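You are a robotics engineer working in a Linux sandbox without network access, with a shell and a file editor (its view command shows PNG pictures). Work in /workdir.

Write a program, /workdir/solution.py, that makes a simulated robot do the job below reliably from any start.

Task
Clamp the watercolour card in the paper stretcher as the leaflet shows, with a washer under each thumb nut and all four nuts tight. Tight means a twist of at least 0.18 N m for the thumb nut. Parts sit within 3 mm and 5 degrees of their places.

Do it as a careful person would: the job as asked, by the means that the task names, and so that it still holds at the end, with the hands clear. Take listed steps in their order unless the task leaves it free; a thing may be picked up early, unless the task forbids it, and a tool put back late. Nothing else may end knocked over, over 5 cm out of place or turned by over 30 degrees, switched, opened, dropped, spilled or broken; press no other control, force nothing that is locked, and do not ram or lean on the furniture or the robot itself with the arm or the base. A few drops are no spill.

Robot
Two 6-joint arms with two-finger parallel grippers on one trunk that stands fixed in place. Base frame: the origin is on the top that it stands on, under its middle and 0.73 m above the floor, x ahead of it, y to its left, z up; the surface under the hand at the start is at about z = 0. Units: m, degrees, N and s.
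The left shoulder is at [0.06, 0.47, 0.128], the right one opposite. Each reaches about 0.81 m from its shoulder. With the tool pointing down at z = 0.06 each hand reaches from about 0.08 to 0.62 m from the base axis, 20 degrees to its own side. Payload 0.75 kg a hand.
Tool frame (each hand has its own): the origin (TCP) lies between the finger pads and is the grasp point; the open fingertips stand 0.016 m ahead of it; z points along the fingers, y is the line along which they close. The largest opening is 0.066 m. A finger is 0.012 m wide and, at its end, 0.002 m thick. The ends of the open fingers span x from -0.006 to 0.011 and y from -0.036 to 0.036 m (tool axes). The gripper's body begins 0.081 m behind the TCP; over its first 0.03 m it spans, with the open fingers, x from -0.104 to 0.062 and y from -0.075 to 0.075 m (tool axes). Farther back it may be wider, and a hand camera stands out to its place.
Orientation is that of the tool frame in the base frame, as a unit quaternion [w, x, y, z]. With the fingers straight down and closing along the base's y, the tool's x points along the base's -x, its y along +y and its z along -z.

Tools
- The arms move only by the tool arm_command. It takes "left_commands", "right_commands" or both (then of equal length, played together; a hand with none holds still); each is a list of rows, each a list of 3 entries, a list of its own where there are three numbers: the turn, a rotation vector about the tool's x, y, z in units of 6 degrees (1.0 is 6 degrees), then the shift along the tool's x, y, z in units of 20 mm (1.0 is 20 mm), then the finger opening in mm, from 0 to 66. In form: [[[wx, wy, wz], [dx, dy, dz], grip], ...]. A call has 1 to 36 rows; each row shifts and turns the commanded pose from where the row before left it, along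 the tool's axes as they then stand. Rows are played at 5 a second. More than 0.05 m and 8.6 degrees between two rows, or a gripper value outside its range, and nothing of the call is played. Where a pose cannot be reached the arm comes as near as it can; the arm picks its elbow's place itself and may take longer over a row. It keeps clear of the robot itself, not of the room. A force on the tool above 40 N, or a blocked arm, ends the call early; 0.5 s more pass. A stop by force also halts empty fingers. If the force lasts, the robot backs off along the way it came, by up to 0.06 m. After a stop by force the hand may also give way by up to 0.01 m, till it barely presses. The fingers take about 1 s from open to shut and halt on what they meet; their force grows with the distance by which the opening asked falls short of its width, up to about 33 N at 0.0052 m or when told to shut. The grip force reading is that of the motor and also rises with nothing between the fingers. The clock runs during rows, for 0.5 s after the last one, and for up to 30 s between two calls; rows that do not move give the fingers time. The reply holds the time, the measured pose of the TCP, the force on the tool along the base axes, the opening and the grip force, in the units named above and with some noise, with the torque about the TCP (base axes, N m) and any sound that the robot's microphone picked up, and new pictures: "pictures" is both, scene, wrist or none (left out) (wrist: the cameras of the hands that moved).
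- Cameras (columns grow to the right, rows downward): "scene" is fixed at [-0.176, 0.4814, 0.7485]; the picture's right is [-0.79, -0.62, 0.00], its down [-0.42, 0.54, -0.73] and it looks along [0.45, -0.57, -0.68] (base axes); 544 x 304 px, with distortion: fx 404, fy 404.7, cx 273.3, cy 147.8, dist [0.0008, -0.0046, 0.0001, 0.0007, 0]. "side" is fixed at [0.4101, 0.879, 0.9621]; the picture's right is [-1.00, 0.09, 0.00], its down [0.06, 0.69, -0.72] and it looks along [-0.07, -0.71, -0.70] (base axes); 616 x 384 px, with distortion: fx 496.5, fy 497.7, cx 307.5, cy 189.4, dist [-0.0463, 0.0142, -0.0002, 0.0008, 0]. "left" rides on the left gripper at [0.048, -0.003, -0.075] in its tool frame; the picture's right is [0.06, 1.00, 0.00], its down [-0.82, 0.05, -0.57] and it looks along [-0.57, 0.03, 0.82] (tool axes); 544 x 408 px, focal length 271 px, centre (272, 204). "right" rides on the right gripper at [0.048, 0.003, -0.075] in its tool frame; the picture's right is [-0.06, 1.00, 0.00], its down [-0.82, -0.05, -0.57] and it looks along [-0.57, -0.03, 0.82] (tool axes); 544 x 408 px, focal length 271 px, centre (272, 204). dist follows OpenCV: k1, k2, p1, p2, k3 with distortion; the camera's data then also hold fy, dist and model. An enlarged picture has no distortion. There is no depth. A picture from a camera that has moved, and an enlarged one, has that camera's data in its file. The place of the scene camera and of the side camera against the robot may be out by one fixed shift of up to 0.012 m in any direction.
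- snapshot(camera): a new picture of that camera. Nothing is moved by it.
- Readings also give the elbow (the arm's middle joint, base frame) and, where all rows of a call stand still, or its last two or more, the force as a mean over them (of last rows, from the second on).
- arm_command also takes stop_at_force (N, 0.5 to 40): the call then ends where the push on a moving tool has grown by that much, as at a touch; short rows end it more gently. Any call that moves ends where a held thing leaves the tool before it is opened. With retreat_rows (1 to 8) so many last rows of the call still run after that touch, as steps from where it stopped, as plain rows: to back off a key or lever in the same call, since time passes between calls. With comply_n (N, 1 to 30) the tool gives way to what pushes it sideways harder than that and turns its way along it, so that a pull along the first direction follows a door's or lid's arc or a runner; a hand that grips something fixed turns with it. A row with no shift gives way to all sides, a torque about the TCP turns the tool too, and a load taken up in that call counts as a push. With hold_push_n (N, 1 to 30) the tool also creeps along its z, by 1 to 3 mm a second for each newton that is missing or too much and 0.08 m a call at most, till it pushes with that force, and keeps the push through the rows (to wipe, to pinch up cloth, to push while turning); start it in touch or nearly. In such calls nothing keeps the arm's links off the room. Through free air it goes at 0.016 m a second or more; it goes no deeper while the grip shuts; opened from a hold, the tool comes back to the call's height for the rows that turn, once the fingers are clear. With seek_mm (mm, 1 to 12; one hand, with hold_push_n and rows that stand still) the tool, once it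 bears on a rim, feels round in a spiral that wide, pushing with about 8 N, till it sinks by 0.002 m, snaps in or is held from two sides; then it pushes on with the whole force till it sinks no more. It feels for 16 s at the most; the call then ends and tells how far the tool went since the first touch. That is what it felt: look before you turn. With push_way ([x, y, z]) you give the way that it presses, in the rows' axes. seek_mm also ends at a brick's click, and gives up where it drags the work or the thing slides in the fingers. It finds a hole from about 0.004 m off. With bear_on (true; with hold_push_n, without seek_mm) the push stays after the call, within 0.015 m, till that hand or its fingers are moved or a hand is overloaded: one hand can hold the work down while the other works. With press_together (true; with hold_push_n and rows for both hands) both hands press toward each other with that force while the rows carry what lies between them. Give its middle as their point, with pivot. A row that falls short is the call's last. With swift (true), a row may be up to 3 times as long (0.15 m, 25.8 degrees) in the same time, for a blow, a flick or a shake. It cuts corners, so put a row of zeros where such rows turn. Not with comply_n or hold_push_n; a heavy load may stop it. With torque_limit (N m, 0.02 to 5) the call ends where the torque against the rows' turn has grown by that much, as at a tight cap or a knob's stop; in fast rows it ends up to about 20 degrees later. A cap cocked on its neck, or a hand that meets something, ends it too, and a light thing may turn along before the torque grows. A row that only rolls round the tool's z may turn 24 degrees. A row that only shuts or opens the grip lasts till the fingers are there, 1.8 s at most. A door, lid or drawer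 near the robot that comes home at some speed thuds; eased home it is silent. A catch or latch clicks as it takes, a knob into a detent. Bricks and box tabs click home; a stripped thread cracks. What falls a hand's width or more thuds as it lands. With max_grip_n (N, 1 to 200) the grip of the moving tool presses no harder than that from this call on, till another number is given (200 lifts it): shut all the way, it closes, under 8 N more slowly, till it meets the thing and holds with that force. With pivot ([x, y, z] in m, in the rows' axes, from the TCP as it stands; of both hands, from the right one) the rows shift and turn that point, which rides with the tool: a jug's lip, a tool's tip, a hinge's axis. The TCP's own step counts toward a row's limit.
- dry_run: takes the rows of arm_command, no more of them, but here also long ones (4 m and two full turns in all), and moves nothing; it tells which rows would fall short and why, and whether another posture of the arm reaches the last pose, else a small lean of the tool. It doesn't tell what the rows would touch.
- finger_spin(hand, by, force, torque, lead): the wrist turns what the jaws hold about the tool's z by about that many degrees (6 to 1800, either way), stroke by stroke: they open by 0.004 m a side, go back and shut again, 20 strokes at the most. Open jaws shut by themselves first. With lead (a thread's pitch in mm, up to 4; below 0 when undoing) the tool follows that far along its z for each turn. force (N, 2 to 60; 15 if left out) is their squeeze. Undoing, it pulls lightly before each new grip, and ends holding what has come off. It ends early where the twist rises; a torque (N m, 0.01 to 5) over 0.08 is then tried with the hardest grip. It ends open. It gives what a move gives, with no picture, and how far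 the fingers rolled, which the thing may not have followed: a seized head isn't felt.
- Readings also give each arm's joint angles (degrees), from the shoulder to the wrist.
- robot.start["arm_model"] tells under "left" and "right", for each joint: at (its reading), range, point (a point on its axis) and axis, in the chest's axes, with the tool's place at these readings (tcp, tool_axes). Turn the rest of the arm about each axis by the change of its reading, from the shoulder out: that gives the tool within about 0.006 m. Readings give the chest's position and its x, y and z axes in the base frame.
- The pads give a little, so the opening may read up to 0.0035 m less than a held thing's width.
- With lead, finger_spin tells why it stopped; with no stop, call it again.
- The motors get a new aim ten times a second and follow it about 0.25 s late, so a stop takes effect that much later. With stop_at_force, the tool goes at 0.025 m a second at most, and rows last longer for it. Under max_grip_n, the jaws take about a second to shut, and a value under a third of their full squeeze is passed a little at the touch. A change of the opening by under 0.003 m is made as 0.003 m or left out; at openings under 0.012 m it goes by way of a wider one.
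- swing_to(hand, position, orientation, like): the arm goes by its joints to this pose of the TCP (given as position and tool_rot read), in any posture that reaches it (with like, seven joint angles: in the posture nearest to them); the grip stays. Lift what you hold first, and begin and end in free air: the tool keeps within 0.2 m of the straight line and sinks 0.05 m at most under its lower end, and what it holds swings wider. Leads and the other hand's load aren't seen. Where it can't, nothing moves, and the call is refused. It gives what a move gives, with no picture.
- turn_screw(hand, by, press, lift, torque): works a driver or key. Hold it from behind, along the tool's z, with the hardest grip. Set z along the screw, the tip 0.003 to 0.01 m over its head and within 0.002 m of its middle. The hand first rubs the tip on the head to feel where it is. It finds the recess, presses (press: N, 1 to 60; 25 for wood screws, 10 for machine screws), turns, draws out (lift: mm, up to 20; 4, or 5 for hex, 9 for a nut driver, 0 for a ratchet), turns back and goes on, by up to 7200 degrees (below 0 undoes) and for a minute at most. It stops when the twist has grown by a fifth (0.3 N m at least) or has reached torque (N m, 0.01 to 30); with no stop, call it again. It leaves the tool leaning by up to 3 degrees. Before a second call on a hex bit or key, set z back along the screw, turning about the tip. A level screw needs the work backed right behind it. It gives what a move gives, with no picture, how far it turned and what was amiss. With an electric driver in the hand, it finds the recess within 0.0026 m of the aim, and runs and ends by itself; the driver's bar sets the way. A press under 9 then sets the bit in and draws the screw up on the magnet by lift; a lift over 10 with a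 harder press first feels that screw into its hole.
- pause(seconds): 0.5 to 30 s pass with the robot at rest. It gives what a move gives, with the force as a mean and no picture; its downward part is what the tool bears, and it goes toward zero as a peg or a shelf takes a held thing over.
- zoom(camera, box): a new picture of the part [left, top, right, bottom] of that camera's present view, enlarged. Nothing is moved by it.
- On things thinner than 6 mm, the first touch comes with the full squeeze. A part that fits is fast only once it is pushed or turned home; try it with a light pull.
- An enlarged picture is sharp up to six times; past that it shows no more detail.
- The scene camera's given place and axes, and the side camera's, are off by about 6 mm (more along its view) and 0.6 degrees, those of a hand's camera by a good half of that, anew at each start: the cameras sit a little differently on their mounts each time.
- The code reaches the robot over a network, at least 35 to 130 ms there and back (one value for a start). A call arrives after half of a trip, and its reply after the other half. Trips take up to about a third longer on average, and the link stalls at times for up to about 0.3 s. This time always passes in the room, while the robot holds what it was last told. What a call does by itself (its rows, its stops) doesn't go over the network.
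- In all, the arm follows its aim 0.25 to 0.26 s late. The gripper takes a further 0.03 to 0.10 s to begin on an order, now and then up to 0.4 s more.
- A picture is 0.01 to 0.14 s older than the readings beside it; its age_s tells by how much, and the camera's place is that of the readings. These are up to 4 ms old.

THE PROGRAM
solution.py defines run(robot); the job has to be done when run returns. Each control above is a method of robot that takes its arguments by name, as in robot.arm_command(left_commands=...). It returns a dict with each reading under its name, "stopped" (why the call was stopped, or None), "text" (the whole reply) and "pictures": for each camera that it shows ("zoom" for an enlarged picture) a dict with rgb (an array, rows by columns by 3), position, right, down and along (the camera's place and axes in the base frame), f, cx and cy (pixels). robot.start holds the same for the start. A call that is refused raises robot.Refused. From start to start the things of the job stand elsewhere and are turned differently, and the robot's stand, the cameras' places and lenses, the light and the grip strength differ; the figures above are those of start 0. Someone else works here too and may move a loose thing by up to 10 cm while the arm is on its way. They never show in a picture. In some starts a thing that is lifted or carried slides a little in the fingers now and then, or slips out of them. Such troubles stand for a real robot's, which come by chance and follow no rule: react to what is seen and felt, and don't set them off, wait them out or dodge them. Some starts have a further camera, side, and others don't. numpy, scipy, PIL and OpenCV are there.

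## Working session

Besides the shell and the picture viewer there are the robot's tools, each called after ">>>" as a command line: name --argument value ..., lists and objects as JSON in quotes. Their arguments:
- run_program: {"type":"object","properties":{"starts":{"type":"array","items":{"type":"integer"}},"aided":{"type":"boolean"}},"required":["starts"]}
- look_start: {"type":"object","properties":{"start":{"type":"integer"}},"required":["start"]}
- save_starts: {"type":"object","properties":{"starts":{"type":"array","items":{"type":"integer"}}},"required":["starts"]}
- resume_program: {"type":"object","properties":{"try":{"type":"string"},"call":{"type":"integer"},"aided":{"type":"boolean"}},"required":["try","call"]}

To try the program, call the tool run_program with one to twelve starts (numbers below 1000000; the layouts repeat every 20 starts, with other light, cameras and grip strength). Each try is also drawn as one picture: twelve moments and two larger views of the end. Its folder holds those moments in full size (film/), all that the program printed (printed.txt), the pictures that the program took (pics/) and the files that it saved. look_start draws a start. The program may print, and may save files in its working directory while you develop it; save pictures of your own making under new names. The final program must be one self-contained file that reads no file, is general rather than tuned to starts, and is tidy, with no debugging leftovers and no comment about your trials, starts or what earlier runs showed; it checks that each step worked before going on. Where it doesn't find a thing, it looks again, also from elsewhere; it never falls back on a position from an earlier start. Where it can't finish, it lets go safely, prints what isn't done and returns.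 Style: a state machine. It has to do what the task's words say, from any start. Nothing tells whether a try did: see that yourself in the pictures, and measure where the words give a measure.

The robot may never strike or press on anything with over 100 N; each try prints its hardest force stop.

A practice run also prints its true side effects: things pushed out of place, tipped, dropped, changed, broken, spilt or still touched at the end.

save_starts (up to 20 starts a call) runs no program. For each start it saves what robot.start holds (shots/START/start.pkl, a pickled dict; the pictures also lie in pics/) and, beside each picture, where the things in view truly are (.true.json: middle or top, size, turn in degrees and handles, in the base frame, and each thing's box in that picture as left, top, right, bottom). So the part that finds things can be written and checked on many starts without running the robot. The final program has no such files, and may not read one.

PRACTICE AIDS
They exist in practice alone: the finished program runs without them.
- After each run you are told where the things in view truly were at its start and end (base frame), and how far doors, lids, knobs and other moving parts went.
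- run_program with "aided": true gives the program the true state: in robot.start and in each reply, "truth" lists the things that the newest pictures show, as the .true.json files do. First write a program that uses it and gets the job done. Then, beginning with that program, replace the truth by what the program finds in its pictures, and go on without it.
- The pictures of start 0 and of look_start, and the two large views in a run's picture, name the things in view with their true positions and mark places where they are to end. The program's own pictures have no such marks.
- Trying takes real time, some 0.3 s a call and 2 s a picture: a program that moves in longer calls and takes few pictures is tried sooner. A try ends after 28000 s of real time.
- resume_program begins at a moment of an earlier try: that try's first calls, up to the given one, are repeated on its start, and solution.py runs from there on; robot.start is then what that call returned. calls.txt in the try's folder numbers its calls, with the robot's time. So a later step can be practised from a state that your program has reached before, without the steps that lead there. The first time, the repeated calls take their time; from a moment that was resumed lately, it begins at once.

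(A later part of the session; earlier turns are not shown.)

```bash
cd /workdir && cat dev/src/30_vision.py dev/src/40_kinematics.py
```

```text
# ---------------------------------------------------------------- pictures

def ramp(value, low, high):
    return np.clip((value - low) / (high - low), 0, 1)


def tints(pixels):
    return np.log((pixels[..., ::2] + 5.0) / (pixels[..., 1:2] + 5.0))


def gains_against(cast):
    return np.exp(-np.insert(cast, 1, 0))


def white_gains(rgb):
    """Channel gains that make the bright, nearly neutral pixels of a picture grey."""
    pixels = np.asarray(rgb)[::3, ::3].reshape(-1, 3)
    pale = (np.abs(tints(pixels)).max(1) < 0.2) & (pixels[:, 1] > 130) & (pixels.max(1) < 245)
    return gains_against(np.median(tints(pixels[pale]), 0)) if pale.sum() > 300 else np.ones(3)


class View:
    """A picture with its camera's pose, and a likelihood map for each colour of the kit."""

    def __init__(self, picture, gains, camera=None):
        rgb = np.asarray(picture["rgb"])
        self.focal = np.array([picture["f"], picture.get("fy", picture["f"])], float)
        self.centre = np.array([picture["cx"], picture["cy"]], float) - 0.5
        if picture.get("dist") is not None:
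            lens = np.array([[self.focal[0], 0, self.centre[0]], [0, self.focal[1], self.centre[1]], [0, 0, 1]])
            rgb = cv2.undistort(rgb, lens, np.asarray(picture["dist"], float))
        self.camera = picture_pose(picture) if camera is None else camera
        self.glare = ramp(rgb.max(2).astype(np.float32), 235, 250)
        self.image = cv2.GaussianBlur(rgb.astype(np.float32), (0, 0), 0.6) * gains.astype(np.float32)
        self.height, self.width = rgb.shape[:2]
        self.blind = np.zeros((self.height, self.width), np.uint8)
        self.maps = {}

    def likely(self, colour):
        if colour not in self.maps:
            self.maps[colour] = self.colour_map(colour).astype(np.float32)
        return self.maps[colour]

    def colour_map(self, colour):
        soft = cv2.GaussianBlur(self.image, (0, 0), 0.7)
        level, (red, blue) = soft.max(2) + 5, np.moveaxis(tints(soft), 2, 0)
        if colour == "green":
            return ramp(-red - blue, 0.17, 0.33) * ramp(-red, 0.1, 0.25)
        if colour == "red":
            return ramp(red + 0.4 * blue, 0.25, 0.42)
        if colour == "wood":
            return ramp(red - blue, 0.13, 0.27) * ramp(red + 0.4 * blue, 0.42, 0.25)
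        if colour == "brass":
            return ramp(-blue, 0.35, 0.7) * ramp(red, 0.65, 0.5)
        if colour == "board":
            return ramp(blue - red, 0.04, 0.11) * ramp(-red - blue, 0.33, 0.17)
        if colour == "white":
            neutral = ramp(red - blue, 0.25, 0.15) * ramp(blue - red - 0.1 * ramp(level, 130, 180), 0.13, 0.07)
            return np.maximum(neutral * ramp(level, 60, 100), self.glare * ramp(red - blue, 0.2, 0.1))
        tinge = np.hypot(red - WASHER_TINT[0], (blue - WASHER_TINT[1]) / 2)
        if colour == "grey":
            return ramp(tinge, 0.075, 0.045) * ramp(level, 125, 95)
        if colour == "dark":
            return ramp(np.log(level) + 5 * np.minimum(tinge, 0.15), 5.7, 3.1)
        return ramp(level, 90, 55)

    def sides(self, colour, lines):
        """Along lines of pixels: how likely the colour is just before and just after each of them."""
        inside = self.sample(self.likely("dark" if colour == "grey" else colour), lines)
        before, after = (inside[:, :-6] + inside[:, 1:-5]) / 2, (inside[:, 5:-1] + inside[:, 6:]) / 2
        if colour == "grey":
            return ramp(before, 0.15, 0.3), ramp(before - after, 0.06, 0.01)
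        if colour == "brass":
            return np.maximum(before, self.sample(self.glare, lines[:, :-6])), after
        return before, after

    def project(self, points):
        local = apply(inverse(self.camera), points)
        return self.centre + self.focal * local[..., :2] / np.maximum(local[..., 2:], 1e-3)

    def ray(self, pixels):
        flat = (np.asarray(pixels, float) - self.centre) / self.focal
        return np.concatenate([flat, np.ones_like(flat[..., :1])], -1) @ self.camera[:3, :3].T

    def on_plane(self, pixels, height):
        rays = self.ray(pixels)
        return self.camera[:3, 3] + rays * (height - self.camera[2, 3]) / np.minimum(rays[..., 2:], -1e-3)

    def shows(self, pixels, margin=3):
        inside = ((pixels >= margin) & (pixels <= (self.width - 1 - margin, self.height - 1 - margin))).all(-1)
        spots = np.where(inside[..., None], np.round(pixels), 0).astype(int)
        return inside & (self.blind[spots[..., 1], spots[..., 0]] == 0)

    def sample(self, plane, pixels):
        pixels = np.clip(pixels, -1e4, 1e4).astype(np.float32)
        return cv2.remap(plane, pixels[..., 0], pixels[..., 1], cv2.INTER_LINEAR,
                         borderMode=cv2.BORDER_REPLICATE)


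def picture_pose(picture):
    axes = np.array([picture["right"], picture["down"], picture["along"]], float).T
    return pose(picture["position"], Rotation.from_matrix(axes).as_matrix())


class Trace:
    """The edges that a view offers near the outline of a shape: a few candidates for each point."""

    CANDIDATES = 3

    def __init__(self, view, shape, offset, origin, reach, others):
        self.view = view
        eye, place = view.camera[:3, 3], origin @ offset
        points, along, inward, crease, weights = shape.edges(apply(inverse(place), eye))
        world = apply(place, points)
        pixels = view.project(world)
        keep = view.shows(pixels) & (apply(inverse(view.camera), world)[:, 2] > 0.01)
        for other, other_place in others:
            back = inverse(other_place)
            keep &= ~other.hides(apply(back, eye), apply(back, world))
        self.points, self.weights = apply(offset, points[keep]), weights[keep]
        if not keep.any():
            return
        pixels, crease = pixels[keep], crease[keep]
        tangent = view.project(apply(place, points[keep] + 1e-4 * along[keep])) - pixels
        tangent /= np.linalg.norm(tangent, axis=1)[:, None] + 1e-12
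        normal = tangent[:, ::-1] * (1, -1)
        into = view.project(apply(place, points[keep] + 1e-4 * inward[keep])) - pixels
        normal *= np.where((into * normal).sum(1) > 0, -1, 1)[:, None]
        steps = np.arange(-reach - 3, reach + 4)
        lines = pixels[:, None] + steps[None, :, None] * normal[:, None]
        profile = sum(view.sample(view.image, lines + side * tangent[:, None]) for side in (-1, 0, 1)) / 3
        before, after = view.sides(shape.colour, lines)
        contrast = (np.linalg.norm(profile[:, 4:-2] - profile[:, 2:-4], axis=2)
                    / (np.linalg.norm(profile[:, 3:-3], axis=2) + 40))
        light = profile ** GAMMA
        slope = np.linalg.norm(light[:, 4:-2] - light[:, 2:-4], axis=2)
        score = np.sqrt(np.minimum(contrast, 0.3) / 0.3) * ramp(contrast, 0.015, 0.04) * before
        score *= np.where(crease[:, None], 0.6 + 0.4 * after, 1 - 0.85 * after)
        score *= view.shows(lines[:, 3:-3], 1)
        peak = (slope[:, 1:-1] >= slope[:, :-2]) & (slope[:, 1:-1] > slope[:, 2:])
        score = score[:, 1:-1] * peak
        best = np.argsort(-score, 1)[:, :self.CANDIDATES]
        left, middle, right = (np.take_along_axis(slope, best + k, 1) for k in range(3))
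        fine = np.clip(0.5 * (left - right) / np.minimum(left - 2 * middle + right, -1e-6), -0.5, 0.5)
        self.normal = normal
        self.scores = np.take_along_axis(score, best, 1)
        self.targets = (pixels * normal).sum(1)[:, None] + best + 1 - reach + fine

    def match(self, place, width):
        """For each point: the miss in pixels, how much it counts, and its change with the pose."""
        view = self.view
        world = apply(place, self.points)
        local = apply(inverse(view.camera), world)
        depth = np.maximum(local[:, 2], 1e-3)
        pixels = view.centre + view.focal * local[:, :2] / depth[:, None]
        misses = self.targets - (pixels * self.normal).sum(1)[:, None]
        trust = self.scores * np.exp(-0.5 * (misses / width) ** 2)
        best = trust.argmax(1)[:, None]
        scaled = self.normal * view.focal / depth[:, None]
        pull = np.c_[scaled, -(scaled * local[:, :2]).sum(1) / depth] @ view.camera[:3, :3].T
        slopes = np.c_[np.cross(world - place[:3, 3], pull), pull]
        return (np.take_along_axis(misses, best, 1)[:, 0],
                np.take_along_axis(trust, best, 1)[:, 0] * self.weights, slopes)


class Fit:
    """The pose of a shape that brings its edges onto those of some views, given a guess and its spread.

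    Others are shapes that stand in the way; riders are fixed to the shape, and their edges count too.
    Support is the share of the edges that were found; weakest is that share in the worst direction.
    """

    POINTS_ALIKE = 8.0

    def __init__(self, views, shape, guess, covariance, reaches=(10, 5, 3), others=(), riders=()):
        self.place, self.support, self.weakest, self.count = guess, 0.0, 0.0, 0
        self.information = np.zeros((6, 6))
        prior, pieces = np.linalg.inv(covariance), [(shape, np.eye(4)), *riders]
        for reach in reaches:
            placed = [(piece, self.place @ offset) for piece, offset in pieces]
            traces = [Trace(view, *piece, self.place, reach, [*others, *placed[:index], *placed[index + 1:]])
                      for view in views for index, piece in enumerate(pieces)]
            traces = [trace for trace in traces if len(trace.points)]
            self.count = sum(len(trace.points) for trace in traces)
            if self.count < 6:
                self.support = self.weakest = 0.0
                break
            for width in np.array([0.6, 0.45, 0.3, 0.25]) * reach:
                misses, trust, slopes = self.match(traces, width)
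                weights = trust / (self.POINTS_ALIKE * (0.4 * max(width, 0.8)) ** 2)
                self.information = slopes.T @ (slopes * weights[:, None])
                pull = slopes.T @ (weights * misses) + prior @ difference(guess, self.place)
                self.place = moved(self.place, np.linalg.solve(self.information + prior, pull))
            weights = np.concatenate([trace.weights for trace in traces])
            met = np.minimum(2 * self.match(traces, 0.9)[1], weights)
            offered, found = (slopes[:, 3:].T @ (slopes[:, 3:] * share[:, None]) for share in (weights, met))
            self.support = met.sum() / weights.sum()
            self.weakest = np.linalg.eigvals(np.linalg.solve(offered + 1e4 * np.eye(3), found)).real.min()
        self.covariance = np.linalg.inv(self.information + prior)

    def match(self, traces, width):
        return [np.concatenate(part) for part in zip(*(trace.match(self.place, width) for trace in traces))]


def overlap(view, shape, place, others=()):
    """How well the shape's silhouette and its colour cover each other near its outline, from 0 to 1."""
    pixels = view.project(apply(place, shape.points))
    margin = 0.004 * view.focal[0] / np.linalg.norm(place[:3, 3] - view.camera[:3, 3]) + 2
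    low = np.maximum(pixels.min(0) - margin, 0)
    high = np.minimum(pixels.max(0) + margin, (view.width, view.height))
    if (high - low).min() < 4:
        return 0.0
    step = max(1.0, np.sqrt(np.prod(high - low) / 4000))
    grid = np.stack(np.meshgrid(*(np.arange(a, b, step) for a, b in zip(low, high))), -1)
    eye = view.camera[:3, 3]
    rays = view.ray(grid.reshape(-1, 2))

    def covered(solid, at, ends):
        return solid.hides(apply(inverse(at), eye), apply(inverse(at), ends)).reshape(grid.shape[:2])

    inside = covered(shape, place, eye + 2 * rays)
    counted = (cv2.distanceTransform(np.uint8(~inside), cv2.DIST_L2, 3) <= margin / step + 0.5) & view.shows(grid)
    for other, other_place in others:
        counted &= ~covered(other, other_place, view.on_plane(grid.reshape(-1, 2), place[2, 3]))
    colour = view.sample(view.likely(shape.colour), grid)
    if shape.colour == "brass":
        colour = np.maximum(colour, inside * view.sample(view.glare, grid))
    shared, either = np.minimum(inside, colour)[counted].sum(), np.maximum(inside, colour)[counted].sum()
    return min(1.0, shared / (shape.filled * either + 1))


def slide_onto(view, shape, place, reach):
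    """The pose shifted across the line of sight to where the shape's outline meets its colour best."""
    points, _, inward, crease, _ = shape.edges(apply(inverse(place), view.camera[:3, 3]))
    pixels = view.project(apply(place, points))
    keep = ~crease & (np.abs(pixels - view.centre) < view.centre + reach).all(1)
    if keep.sum() < 6:
        return place
    pixels = pixels[keep]
    into = view.project(apply(place, points[keep] + 1e-4 * inward[keep])) - pixels
    into *= 4 / (np.linalg.norm(into, axis=1)[:, None] + 1e-12)
    plane = cv2.GaussianBlur(view.likely(shape.colour), (0, 0), 2.5)
    grid = np.arange(-reach, reach + 1, 3)
    shifts = np.stack(np.meshgrid(grid, grid), -1).reshape(-1, 2)
    spots = pixels[None] + shifts[:, None]
    gain = (view.sample(plane, spots + into) - view.sample(plane, spots - into)) * view.shows(spots)
    best = shifts[(gain.sum(1) - 0.002 * len(pixels) * np.linalg.norm(shifts, axis=1) / 3).argmax()]
    depth = np.median(apply(inverse(view.camera), apply(place, points[keep]))[:, 2])
    return shifted(place, view.camera[:3, :2] @ (best * depth / view.focal))


# ---------------------------------------------------------------- kinematics and calibration

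class Chain:
    """Closed-form kinematics of a waist, two links and a spherical wrist, without any errors."""

    def __init__(self, model, chest):
        points = np.array(model["point"], float)
        self.shoulder = points[1] + chest
        self.upper = np.linalg.norm(points[3] - points[1])
        self.fore = np.linalg.norm(points[5] - points[3])
        self.hand = np.linalg.norm(model["tcp"] - points[5])
        self.side = np.sign(self.shoulder[1])
        waist = sorted([-self.side * WAIST_INWARD, self.side * WAIST_OUTWARD])
        self.limits = np.radians([waist, (-60, 79), (10, 150), (-130, 130), (14, 124), (-172, 172)])
        self.wall = -np.inf

    def frames(self, joints):
        """The axes of the upper arm, the forearm, the wrist and the tool."""
        upper = turn(joints[0] * UP) @ turn(joints[1] * LEFT)
        fore = upper @ turn(joints[2] * LEFT)
        wrist = fore @ turn(joints[3] * UP) @ turn(joints[4] * LEFT)
        return upper, fore, wrist, wrist @ turn(joints[5] * UP)

    def forward(self, joints):
        upper, fore, _, tool = self.frames(joints)
        return pose(self.shoulder + self.upper * upper[:, 2] + self.fore * fore[:, 2] + self.hand * tool[:, 2], tool)

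    def solve(self, tool):
        """The joints for a pose or a stack of poses, elbow up; past its reach, those of a straight arm."""
        x, y, z = (tool[..., :3, 3] - self.hand * tool[..., :3, 2] - self.shoulder).T
        waist = np.arctan2(y, x)
        bend = np.arccos(np.minimum(1, (x * x + y * y + z * z - self.upper ** 2 - self.fore ** 2)
                                    / (2 * self.upper * self.fore)))
        lift = np.arctan2(np.hypot(x, y), z) - np.arctan2(self.fore * np.sin(bend), self.upper + self.fore * np.cos(bend))
        x, y, z = np.moveaxis(tool[..., :3, :3].T, 1, 0)
        x, y = np.cos(waist) * x + np.sin(waist) * y, np.cos(waist) * y - np.sin(waist) * x
        x, z = np.cos(lift + bend) * x - np.sin(lift + bend) * z, np.cos(lift + bend) * z + np.sin(lift + bend) * x
        return np.array([waist, lift, bend, np.arctan2(y[2], x[2]), np.arccos(np.clip(z[2], -1, 1)),
                         np.arctan2(z[1], -z[0])]).T

    def room(self, joints):
        """How many degrees the joints stay from their nearest limit; the wall limits the elbow, too."""
        elbow = self.shoulder[1] + self.upper * np.sin(joints[..., 0]) * np.sin(joints[..., 1])
        own = np.minimum(joints - self.limits[:, 0], self.limits[:, 1] - joints).min(-1)
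        return np.degrees(np.minimum(own, 3 * (elbow - self.wall - ELBOW_ROOM) / self.upper))

    def strain(self, joints):
        """How awkward a posture is: a nearly straight elbow, a joint near its limit, a twisted wrist."""
        _, _, elbow, twist, _, roll = np.degrees(joints).T
        room = self.room(joints)
        return np.where(room < 1, np.inf, np.interp(elbow, (10, 35, 45), (34, 4, 0)) + np.interp(room, (1, 4, 10), (16, 4, 0))
                        + 0.03 * np.abs(twist) + 0.02 * np.abs(roll))

    def levers(self, joints):
        """The lever of the hand's weight about each joint."""
        upper, fore, wrist, _ = self.frames(joints)
        hand = 0.5 * self.hand * np.array([-wrist[1, 2], wrist[0, 2], 0])
        elbow = hand @ upper[:, 1] + self.fore * np.sin(joints[1] + joints[2])
        return np.array([0, elbow + self.upper * np.sin(joints[1]), elbow, hand @ fore[:, 2], hand @ wrist[:, 1], 0])


class Calibration:
    """Where hand and camera truly are, learned from sightings of the stretcher's base and of the fingers.

    The unknowns are the joints' offsets, their sag, the arm's mounting and the camera's mounting.
    """

    SIGMA = np.r_[np.radians([1.5, 1, 1, 3, 2, 3]), np.radians([0.01, 0.3, 0.3, 2, 2, 0.01]),
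                  np.radians([0.4, 0.4, 3]), 0.02, 0.02, 0.004, np.radians([0.5] * 3), [0.004] * 3]

    def __init__(self, chain, lens):
        self.chain, self.lens = chain, lens
        self.errors = np.zeros(len(self.SIGMA))
        self.covariance = np.diag(self.SIGMA ** 2)

    def mounting(self, errors):
        return moved(pose(self.chain.shoulder), errors[12:18]) @ pose(-self.chain.shoulder)

    def eye(self, errors=None):
        """The camera's pose in the tool's frame."""
        return moved(self.lens, (self.errors if errors is None else errors)[18:])

    def tool(self, joints, errors=None):
        errors = self.errors if errors is None else errors
        bent = joints + errors[:6] + errors[6:12] * self.chain.levers(joints)
        return self.mounting(errors) @ self.chain.forward(bent)

    def joints(self, tool):
        bent = self.chain.solve(inverse(self.mounting(self.errors)) @ tool) - self.errors[:6]
        return bent - self.errors[6:12] * self.chain.levers(bent)

    def expected(self, joints, place, errors):
        """A thing's pose before the camera; with no joints, its place is given in the tool's frame."""
        holder = np.eye(4) if joints is None else self.tool(joints, errors)
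        return inverse(holder @ self.eye(errors)) @ place

    def slopes(self, joints, place):
        here = self.expected(joints, place, self.errors)
        return np.array([difference(self.expected(joints, place, self.errors + step), here) / 1e-6
                         for step in 1e-6 * np.eye(len(self.errors))]).T

    def doubt(self, joints, place):
        """The covariance with which a thing in a known place shows, in that place's outer axes."""
        back = np.kron(np.eye(2), place[:3, :3] @ self.expected(joints, place, self.errors)[:3, :3].T)
        slopes = back @ self.slopes(joints, place)
        return slopes @ self.covariance @ slopes.T

    def sighting(self, joints, place, camera, fit):
        """The fit of a thing whose place is known, as seen from the camera, with its weight."""
        into = np.kron(np.eye(2), camera[:3, :3].T)
        noise = into @ np.linalg.inv(fit.information + np.eye(6)) @ into.T + spread(0.05, 0.0002)
        return joints, place, inverse(camera) @ fit.place, np.linalg.inv(noise)

    def learn(self, sightings):
        """Solves for the errors. Sightings that disagree count less; the newest is believed at first."""
        slopes = [self.slopes(joints, place) for joints, place, _, _ in sightings]
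        for believed in (len(sightings) - 1, None, None, None):
            normal, pull = np.diag(self.SIGMA ** -2), -self.errors / self.SIGMA ** 2
            for index, (slope, (joints, place, seen, weight)) in enumerate(zip(slopes, sightings)):
                miss = difference(seen, self.expected(joints, place, self.errors))
                weighted = slope.T @ weight / (1 if index == believed else 1 + miss @ weight @ miss / 12)
                normal, pull = normal + weighted @ slope, pull + weighted @ miss
            self.covariance = np.linalg.inv(normal)
            self.errors = self.errors + self.covariance @ pull

    def miss(self, sighting):
        """How far a sighting is from what is expected, in standard deviations."""
        joints, place, seen, weight = sighting
        miss = difference(seen, self.expected(joints, place, self.errors))
        return np.sqrt(miss @ weight @ miss / 6)
```

```bash
cd /workdir && cat dev/src/50_arm.py dev/src/55_room.py dev/src/58_parts.py
```

```text
# ---------------------------------------------------------------- an arm

class Trouble(Exception):
    """A step did not go as planned."""


class Arm:
    """One arm with its fingers and its camera. All poses here are true ones, after calibration.

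    The joints are soft and have friction, so each is commanded ahead of where it should stand:
    by its droop under gravity, and by half its dead band in the way it is going.
    """

    BAND = np.radians([0.27, 0.6, 0.42, 0.1, 0.17, 0.3])
    DROOP = np.radians([0, -2.4, -2.1, 0, 0, 0])
    STRIDE = np.radians([3.5, 3.5, 4, 6, 6, 7])

    def __init__(self, robot, name):
        self.robot, self.name = robot, name
        start = robot.start
        picture = start["pictures"][name]
        self.chain = Chain(start["arm_model"][name], start["chest position"])
        self.calibration = Calibration(self.chain, inverse(self.reading(start)) @ picture_pose(picture))
        self.gains = white_gains(picture["rgb"])
        self.opening = WIDE_OPEN
        self.command, self.anchored = None, False
        self.bias, self.way = np.zeros(6), np.zeros(6)
        self.sightings = []
        self.part = self.grip = self.width = None
        self.note(start)
        self.frame = self.view()

    def reading(self, reply):
        w, x, y, z = reply[self.name + "_tool_rot"]
        return pose(reply[self.name + "_position"], Rotation.from_quat([x, y, z, w]).as_matrix())

    def note(self, reply):
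        """Takes in a reply; the camera's pose is finer than the other readings."""
        self.reply = reply
        self.picture = (reply.get("pictures") or {}).get(self.name)
        read = self.reading(reply)
        if self.picture is not None:
            read = picture_pose(self.picture) @ inverse(self.calibration.lens)
        self.joints = self.chain.solve(read)
        self.gap = reply[self.name + "_finger_gap"]
        self.force = np.array(reply[self.name + "_force"], float)
        self.torque = np.array(reply[self.name + "_ft_torque"], float)

    @property
    def tool(self):
        return self.calibration.tool(self.joints)

    def solids(self):
        """The hand and the forearm as boxes, for the other arm to keep clear of."""
        fore = self.chain.frames(self.joints)[1]
        middle = apply(self.tool, -self.chain.hand * UP) - fore[:, 2] * self.chain.fore / 2
        return hand_solids(self.tool) + [solid(pose(middle, fore), (0, 0, self.chain.fore / 2 + 0.04), 0.05)]

    def solve(self, tool, room=0.0):
        """The joints for a pose, or None where it is out of reach."""
        joints = self.calibration.joints(tool)
        return joints if self.chain.room(joints) >= room else None

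    def strain(self, tools):
        """How awkward each of a stack of poses is; inf where it is out of reach."""
        errors = self.calibration.errors
        return self.chain.strain(self.chain.solve(inverse(self.calibration.mounting(errors)) @ tools) - errors[:6])

    def reach(self, tool):
        joints = self.solve(tool, -1.0)
        if joints is None:
            raise Trouble(f"the {self.name} arm cannot reach that far")
        return joints

    def effort(self, joints):
        """How far it is to these joints, in degrees of the slowest one."""
        return np.degrees(np.abs((joints - self.joints) * self.STRIDE[0] / self.STRIDE).max())

    def droop(self, joints):
        return self.DROOP * self.chain.levers(joints) + self.bias

    def anchor(self):
        """Gives the arm an absolute command where it stands, so that rows can count from it."""
        self.command, self.way = self.joints + self.droop(self.joints), np.zeros(6)
        self.anchored = True
        aim = self.chain.forward(self.command)
        x, y, z, w = Rotation.from_matrix(aim[:3, :3]).as_quat().tolist()
        self.note(self.robot.swing_to(hand=self.name, position=aim[:3, 3].tolist(), orientation=[w, x, y, z],
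                                      like=list(self.reply[self.name + "_joint angles"])))

    def row(self, start, end):
        step = inverse(start) @ end
        return [(np.degrees(rotvec(step[:3, :3])) / 6).tolist(), (step[:3, 3] / 0.02).tolist(),
                1000 * float(np.clip(self.opening, 0, WIDE_OPEN))]

    def send(self, aims, look=False, **options):
        """Sends commanded poses as rows. Returns why the arm stopped early, or None."""
        rows = [self.row(*pair) for pair in zip(aims, aims[1:])]
        for first in range(0, len(rows), 36):
            pictures = {"pictures": "wrist"} if look and first + 36 >= len(rows) else {}
            self.note(self.robot.arm_command(**{self.name + "_commands": rows[first:first + 36]},
                                             **pictures, **options))
            cause = self.reply["stopped"] or ("out of reach" if "out of reach" in self.reply["text"] else None)
            if cause:
                self.command, self.way = self.joints + self.droop(self.joints), np.zeros(6)
                self.anchored = False
                if self.part and "left the tool" in cause:
                    self.lose()
                return cause
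        return None

    def lose(self):
        """Takes note that the held part has slipped out, and lies somewhere below."""
        self.part.place = levelled(self.tool @ self.grip)
        self.part.place[2, 3] = 0.025
        self.part = None

    def play(self, commands, rest=1, **options):
        """Goes through joint commands, and rests for some rows."""
        aims = [self.chain.forward(self.command)]
        for command in commands:
            aims += between(aims[-1], self.chain.forward(command), 0.045, 8.3)
            self.command = command
        return self.send(aims + aims[-1:] * rest, **options)

    def roll(self, degrees, stride, rest=0, **options):
        """Sets the fingers, then turns the last joint alone."""
        angles = np.linspace(0, degrees, int(abs(degrees) / stride) + 2)
        start = self.chain.forward(self.command)
        self.command = self.command + np.radians([0, 0, 0, 0, 0, degrees])
        return self.send([start @ pose(axes=about(UP, angle)) for angle in [0, *angles] + [degrees] * rest], **options)

    def telling(self, change):
        """The part of a change of the joints that moves the tool; a nearly straight elbow hardly does."""
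        here = self.chain.forward(self.joints)
        slopes = np.array([difference(self.chain.forward(self.joints + step), here) / 1e-6
                           for step in 1e-6 * np.eye(6)]) * (0.1, 0.1, 0.1, 1, 1, 1)
        normal = slopes @ slopes.T
        return np.linalg.solve(normal + 0.02 ** 2 * np.eye(6), normal @ change)

    def follow(self, path, free=True, **options):
        """Takes the joints along a path; in free air, the miss at its end corrects the droop."""
        commands, last = [], self.joints
        for joints in path:
            self.way = np.where(np.abs(joints - last) > np.radians(0.04), np.sign(joints - last), self.way)
            last = joints
            commands.append(joints + self.droop(joints) + self.BAND * self.way)
        cause = self.play(commands, **options)
        if free and not cause and np.linalg.norm(self.force) < TOUCH:
            self.bias += 0.5 * self.telling(last - self.joints)
        return cause

    def steps(self, start, end):
        count = int(np.abs((end - start) / self.STRIDE).max()) + 1
        return [start + (end - start) * share for share in np.linspace(0, 1, count + 1)[1:]]

    def glide(self, *targets, stride=0.015, **options):
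        """Moves the tool along straight lines."""
        tools = [tool for pair in zip((self.tool, *targets), targets) for tool in between(*pair, stride, 5)]
        cause = self.follow([self.reach(tool) for tool in tools], **options)
        if cause:
            raise Trouble(f"the {self.name} arm was stopped: {cause}")

    def rise(self, shift, **options):
        """Draws the hand up and away. At the end of its reach, the shoulder alone lifts it."""
        if not self.anchored:
            self.anchor()
        goal = self.solve(shifted(self.tool, shift))
        if goal is None:
            goal = self.joints - 2 * np.linalg.norm(shift) * np.eye(6)[1]
        cause = self.follow(np.linspace(self.joints, goal, 4)[1:], **options)
        if cause:
            raise Trouble(f"the {self.name} arm was stopped: {cause}")

    def miss(self, target, marks):
        """How far the worst of some points of the tool is from its place: sideways, and in height."""
        off = apply(target, marks) - apply(self.tool, marks)
        return np.hypot(off[:, 0], off[:, 1]).max(), np.abs(off[:, 2]).max()

    def settle(self, target, marks, sideways=0.0007, height=0.002, tries=6, push=TOUCH):
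        """Nudges the tool until those points of it are in their places; eases off where it meets something."""
        goal, bias = self.reach(target), self.bias.copy()
        for attempt in range(tries + 1):
            if np.linalg.norm(self.force) > push:
                self.bias = bias
                return self.relax(look=True)
            if attempt == tries or np.all(np.divide(self.miss(target, marks), (sideways, height)) < 1 + 0.12 * attempt):
                return
            self.follow([self.joints + self.telling(goal - self.joints)], look=True)

    def relax(self, **options):
        """Puts the commands in the middle of the dead bands, where the joints do not creep."""
        self.way = np.zeros(6)
        self.play([self.joints + self.droop(self.joints)], **options)

    def set_fingers(self, opening, squeeze=FULL_SQUEEZE, **options):
        """Opens or shuts the fingers where the hand stands."""
        self.opening = opening
        return self.play([], rest=2, max_grip_n=squeeze, **options)

    def shot(self):
        """The newest picture with the joints and the opening that go with it."""
        if self.picture is None:
            self.play([], look=True)
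        return self.picture, self.joints, self.gap

    def view(self, shot=None):
        """A picture with the camera's true pose and the fingers masked out."""
        picture, joints, gap = shot or self.shot()
        tool = self.calibration.tool(joints)
        view = View(picture, self.gains, tool @ self.calibration.eye())
        for side in (-1, 1):
            near, far, back, inner = finger_edges(gap - 0.002, side)
            near, outward = near + (0.001, 0, 0.0007), side * 0.3 * LEFT
            corners = [near, near + side * 0.002 * LEFT, near + 0.028 * back, near + 0.028 * back + outward,
                       far + 0.075 * inner + outward, far + 0.075 * inner, far]
            cv2.fillPoly(view.blind, [view.project(apply(tool, corners)).astype(np.int32)], 1)
        return view

    def sees(self, tool, points):
        """Which points the camera would show past the open fingers with the tool in this pose."""
        local = apply(inverse(tool @ self.calibration.eye()), points)
        return self.frame.shows(self.frame.project(apply(self.frame.camera, local)), 8)

    def aimed(self, axes, point, row, distance):
        """The tool's pose with these axes whose camera has the point on a row of its picture."""
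        eye = self.calibration.eye()
        ray = eye[:3, :3] @ unit([0, row, 1])
        return pose(point - axes @ (eye[:3, 3] + distance * ray), axes)


# ---------------------------------------------------------------- what stands in the way

def solid(place, half, radius=0.0):
    """A box whose upright edges are rounded off by a radius, which adds to its size."""
    return inverse(place), np.array(half, float), radius


def clearance(solids, points, pads=0.0):
    """The least distance from the points to the solids; below zero where they overlap."""
    back, half, radius = (np.array(part) for part in zip(*solids))
    x, y, z = (np.abs(back[:, :3, :3] @ points.T + back[:, :3, 3:]) - half[..., None]).transpose(1, 0, 2)
    flat = np.sqrt(np.maximum(x, 0) ** 2 + np.maximum(y, 0) ** 2) + np.minimum(np.maximum(x, y), 0) - radius[:, None]
    outside = np.sqrt(np.maximum(flat, 0) ** 2 + np.maximum(z, 0) ** 2)
    return (outside + np.minimum(np.maximum(flat, z), 0) - pads).min()


def hand_solids(tool):
    return [solid(tool @ pose(centre), half) for centre, half in HAND_BOXES]


def surroundings(base, shoulders):
    """Table, board and cleats, the robot's own posts, and the zones past the board's edges that the hands keep out of."""
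    floor = base @ pose(-BASE_TOP * UP)
    return [solid(floor @ pose(-0.1 * UP), (2, 2, 0.1)),
            solid(floor, (*BOARD_HALF, BOARD_TOP)),
            solid(floor, (BASE_HALF[0] + 0.012, 0.021, BASE_TOP - 0.01)),
            solid(floor, (0.021, BASE_HALF[1] + 0.012, BASE_TOP - 0.01)),
            solid(floor @ pose((BOARD_HALF[0] + 0.02, 0, 0), about(LEFT, 35)) @ pose(0.1 * AHEAD), (0.1, 2, 0.4)),
            solid(floor @ pose(-(WALL + 0.1) * LEFT), (2, 0.1, 1)),
            solid(floor @ pose((BOARD_HALF[1] + 0.35) * LEFT), (BOARD_HALF[0], 0.3, 0.095)),
            solid(np.eye(4), (0, 0, 1), 0.06),
            *(solid(pose(shoulder), (0, 0, 0.1), 0.09) for shoulder in shoulders)]


def base_solids(base):
    return [solid(base @ pose(-BASE_TOP * UP), (*BASE_HALF, BASE_TOP)),
            *(solid(base @ pose(stud), (0, 0, STUD_HEIGHT), STUD_RADIUS) for stud in STUDS)]


# ---------------------------------------------------------------- the parts

class Grip:
    """A way to hold a part: its pose in the tool's frame, the width between the pads, and how awkward it is."""

    def __init__(self, place, width, cost=0.0):
        self.place, self.width, self.cost = place, width, cost


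def pinched(axes, point, at):
    """A part's pose in a tool that has these axes in the part's frame, with a point of the part at a spot."""
    return pose(np.subtract(at, axes.T @ point), axes.T)


def depth_for(reach, pitch):
    """How far behind the tips a point is held so that their lower corner reaches this far below it."""
    return (reach - TIP_WIDTH / 2 * abs(np.sin(np.radians(pitch)))) / np.cos(np.radians(pitch))


def bar_grips(span):
    """Grips on every face; those from which the hand's camera sees the bar's far end are better."""
    grips = []
    for roll, pitch, offset, short in product((0, 180, 90, -90), range(-40, 41, 10), np.linspace(-0.28, 0.28, 7) * span,
                                              (0.0025, 0.006, 0.009)):
        width, height = (BAR_THICK, BAR_WIDTH) if roll % 180 else (BAR_WIDTH, BAR_THICK)
        at = (TIP_MIDDLE, 0, TIP - depth_for(height / 2 - short, pitch))
        grip = Grip(pinched(about(AHEAD, roll) @ leaning(0, pitch), offset * AHEAD, at), width,
                    0.15 * abs(pitch) + 200 * abs(offset) + 2000 * (short - 0.0025))
        grip.cost += 12 * (angle_between(apply(grip.place, (span + BAR_WIDTH) / 2 * AHEAD) - LENS, UP) > 69)
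        grips.append(grip)
    return grips


def washer_grips():
    reach = WASHER_THICK / 2 + 0.0012
    return [Grip(pinched(leaning(0, pitch), (0, 0, 0), (TIP_MIDDLE, 0, TIP - depth_for(reach, pitch))),
                 2 * WASHER_RADIUS, 0.02 * pitch ** 2 + 0.2 * abs(pitch)) for pitch in range(-24, 25, 4)]


def nut_grips():
    head = (NUT_HEIGHT - NUT_HEAD) / 2 * UP
    return [Grip(pinched(leaning(0, pitch), head, (0.001 + 0.002 * abs(np.sin(np.radians(pitch))), 0, TIP - depth)),
                 2 * NUT_RADIUS, 0.1 * abs(pitch) + 1500 * (0.0075 - depth))
            for pitch in range(-180, 180, 5) for depth in (0.0075, 0.0055, 0.0035, 0.0015)]


def tipped(tilts):
    """Axes that lean by each of the tilts, in so many directions."""
    return [about(UP, 360 * step / count) @ about(AHEAD, tilt) for tilt, count in tilts for step in range(count)]


class Kind:
    """A sort of part: its looks and its bulk, how it may lie and be held, and where it belongs.

    Its mouths are the lower openings of its holes; its twins are the turns that leave it as it is;
    its drop is the height over its seat at which it is let go.
    """

    def __init__(self, name, shape, half, radius, seats, distance, stances, grips=(), mouths=(), drop=0.0):
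        self.name, self.shape, self.seats, self.distance = name, shape, seats, distance
        self.stances, self.mouths, self.drop = stances, np.array(mouths, float), drop
        self.grips = sorted(grips, key=lambda grip: grip.cost)
        self.half, self.radius = np.array(half, float), radius
        self.size = self.half + (radius, radius, 0)
        self.twins = np.array([pose(axes=about(UP, angle)) for angle in range(0, 360, 15 if radius else 180)])
        if radius:
            rim = [about(UP, angle)[:, 0] * radius for angle in range(0, 360, 30)]
        else:
            rim = [(x, y, 0) for x in np.linspace(-half[0], half[0], 25) for y in (-half[1], half[1])]
            rim += [(x, y, 0) for x in (-half[0], half[0]) for y in np.arange(-half[1], half[1], 0.01)]
        self.cloud = np.array([np.add(point, z * UP) for point in rim for z in (-half[2], half[2])])

    def solid(self, place):
        return solid(place, self.half, self.radius)


def bar_kind(name, span, colour, tabs, seats, distance):
    stances = [about(LEFT, pitch) @ about(AHEAD, roll)
               for rolls, pitches in (((0, 180), (0, 11, -11)), ((33, -33, 147, -147, 90, -90), (0,)))
               for pitch in pitches for roll in rolls]
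    return Kind(name, bar_shape(span, colour, tabs), ((span + BAR_WIDTH) / 2, BAR_WIDTH / 2, BAR_THICK / 2), 0,
                seats, distance, stances, bar_grips(span),
                [(side * span / 2, 0, (tabs - 1) * BAR_THICK / 4) for side in (-1, 1)])


CARD = Kind("card", slab_shape(CARD_HALF, CARD_THICK / 2, -CARD_THICK / 2, "white", 0.005),
            (*CARD_HALF, CARD_THICK / 2), 0, [pose(-CARD_THICK / 2 * UP)], 0.26, [np.eye(3)])
LONG_BAR = bar_kind("long bar", LONG_SPAN, "green", -1,
                    [pose((side * SHORT_SPAN / 2, 0, BAR_THICK / 2), about(UP, 90)) for side in (1, -1)], 0.2)
SHORT_BAR = bar_kind("short bar", SHORT_SPAN, "red", 1,
                     [pose((0, side * LONG_SPAN / 2, BAR_THICK / 2)) for side in (1, -1)], 0.18)
WASHER = Kind("washer", washer_shape(), (0, 0, WASHER_THICK / 2), WASHER_RADIUS,
              [pose(stud + (BAR_THICK + WASHER_THICK / 2) * UP) for stud in STUDS], 0.135,
              tipped([(0, 1), (25, 4)]), washer_grips(), [-WASHER_THICK / 2 * UP], 0.003)
NUT = Kind("thumb nut", nut_shape(), (0, 0, NUT_HEIGHT / 2), NUT_RADIUS,
           [pose(stud + (BAR_THICK + WASHER_THICK + NUT_HEIGHT / 2) * UP) for stud in STUDS], 0.14,
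           tipped([(0, 1), (180, 1), (35, 8), (90, 12), (145, 6)]), nut_grips(), [-NUT_HEIGHT / 2 * UP],
           THREAD_LENGTH)
KINDS = (CARD, LONG_BAR, SHORT_BAR, WASHER, NUT)


class Part:
    """One part: where it was last seen, and how far along it is."""

    def __init__(self, kind, place):
        self.kind, self.place = kind, place
        self.seat = None
        self.turned = self.tight = self.done = False
        self.setbacks = 0
```

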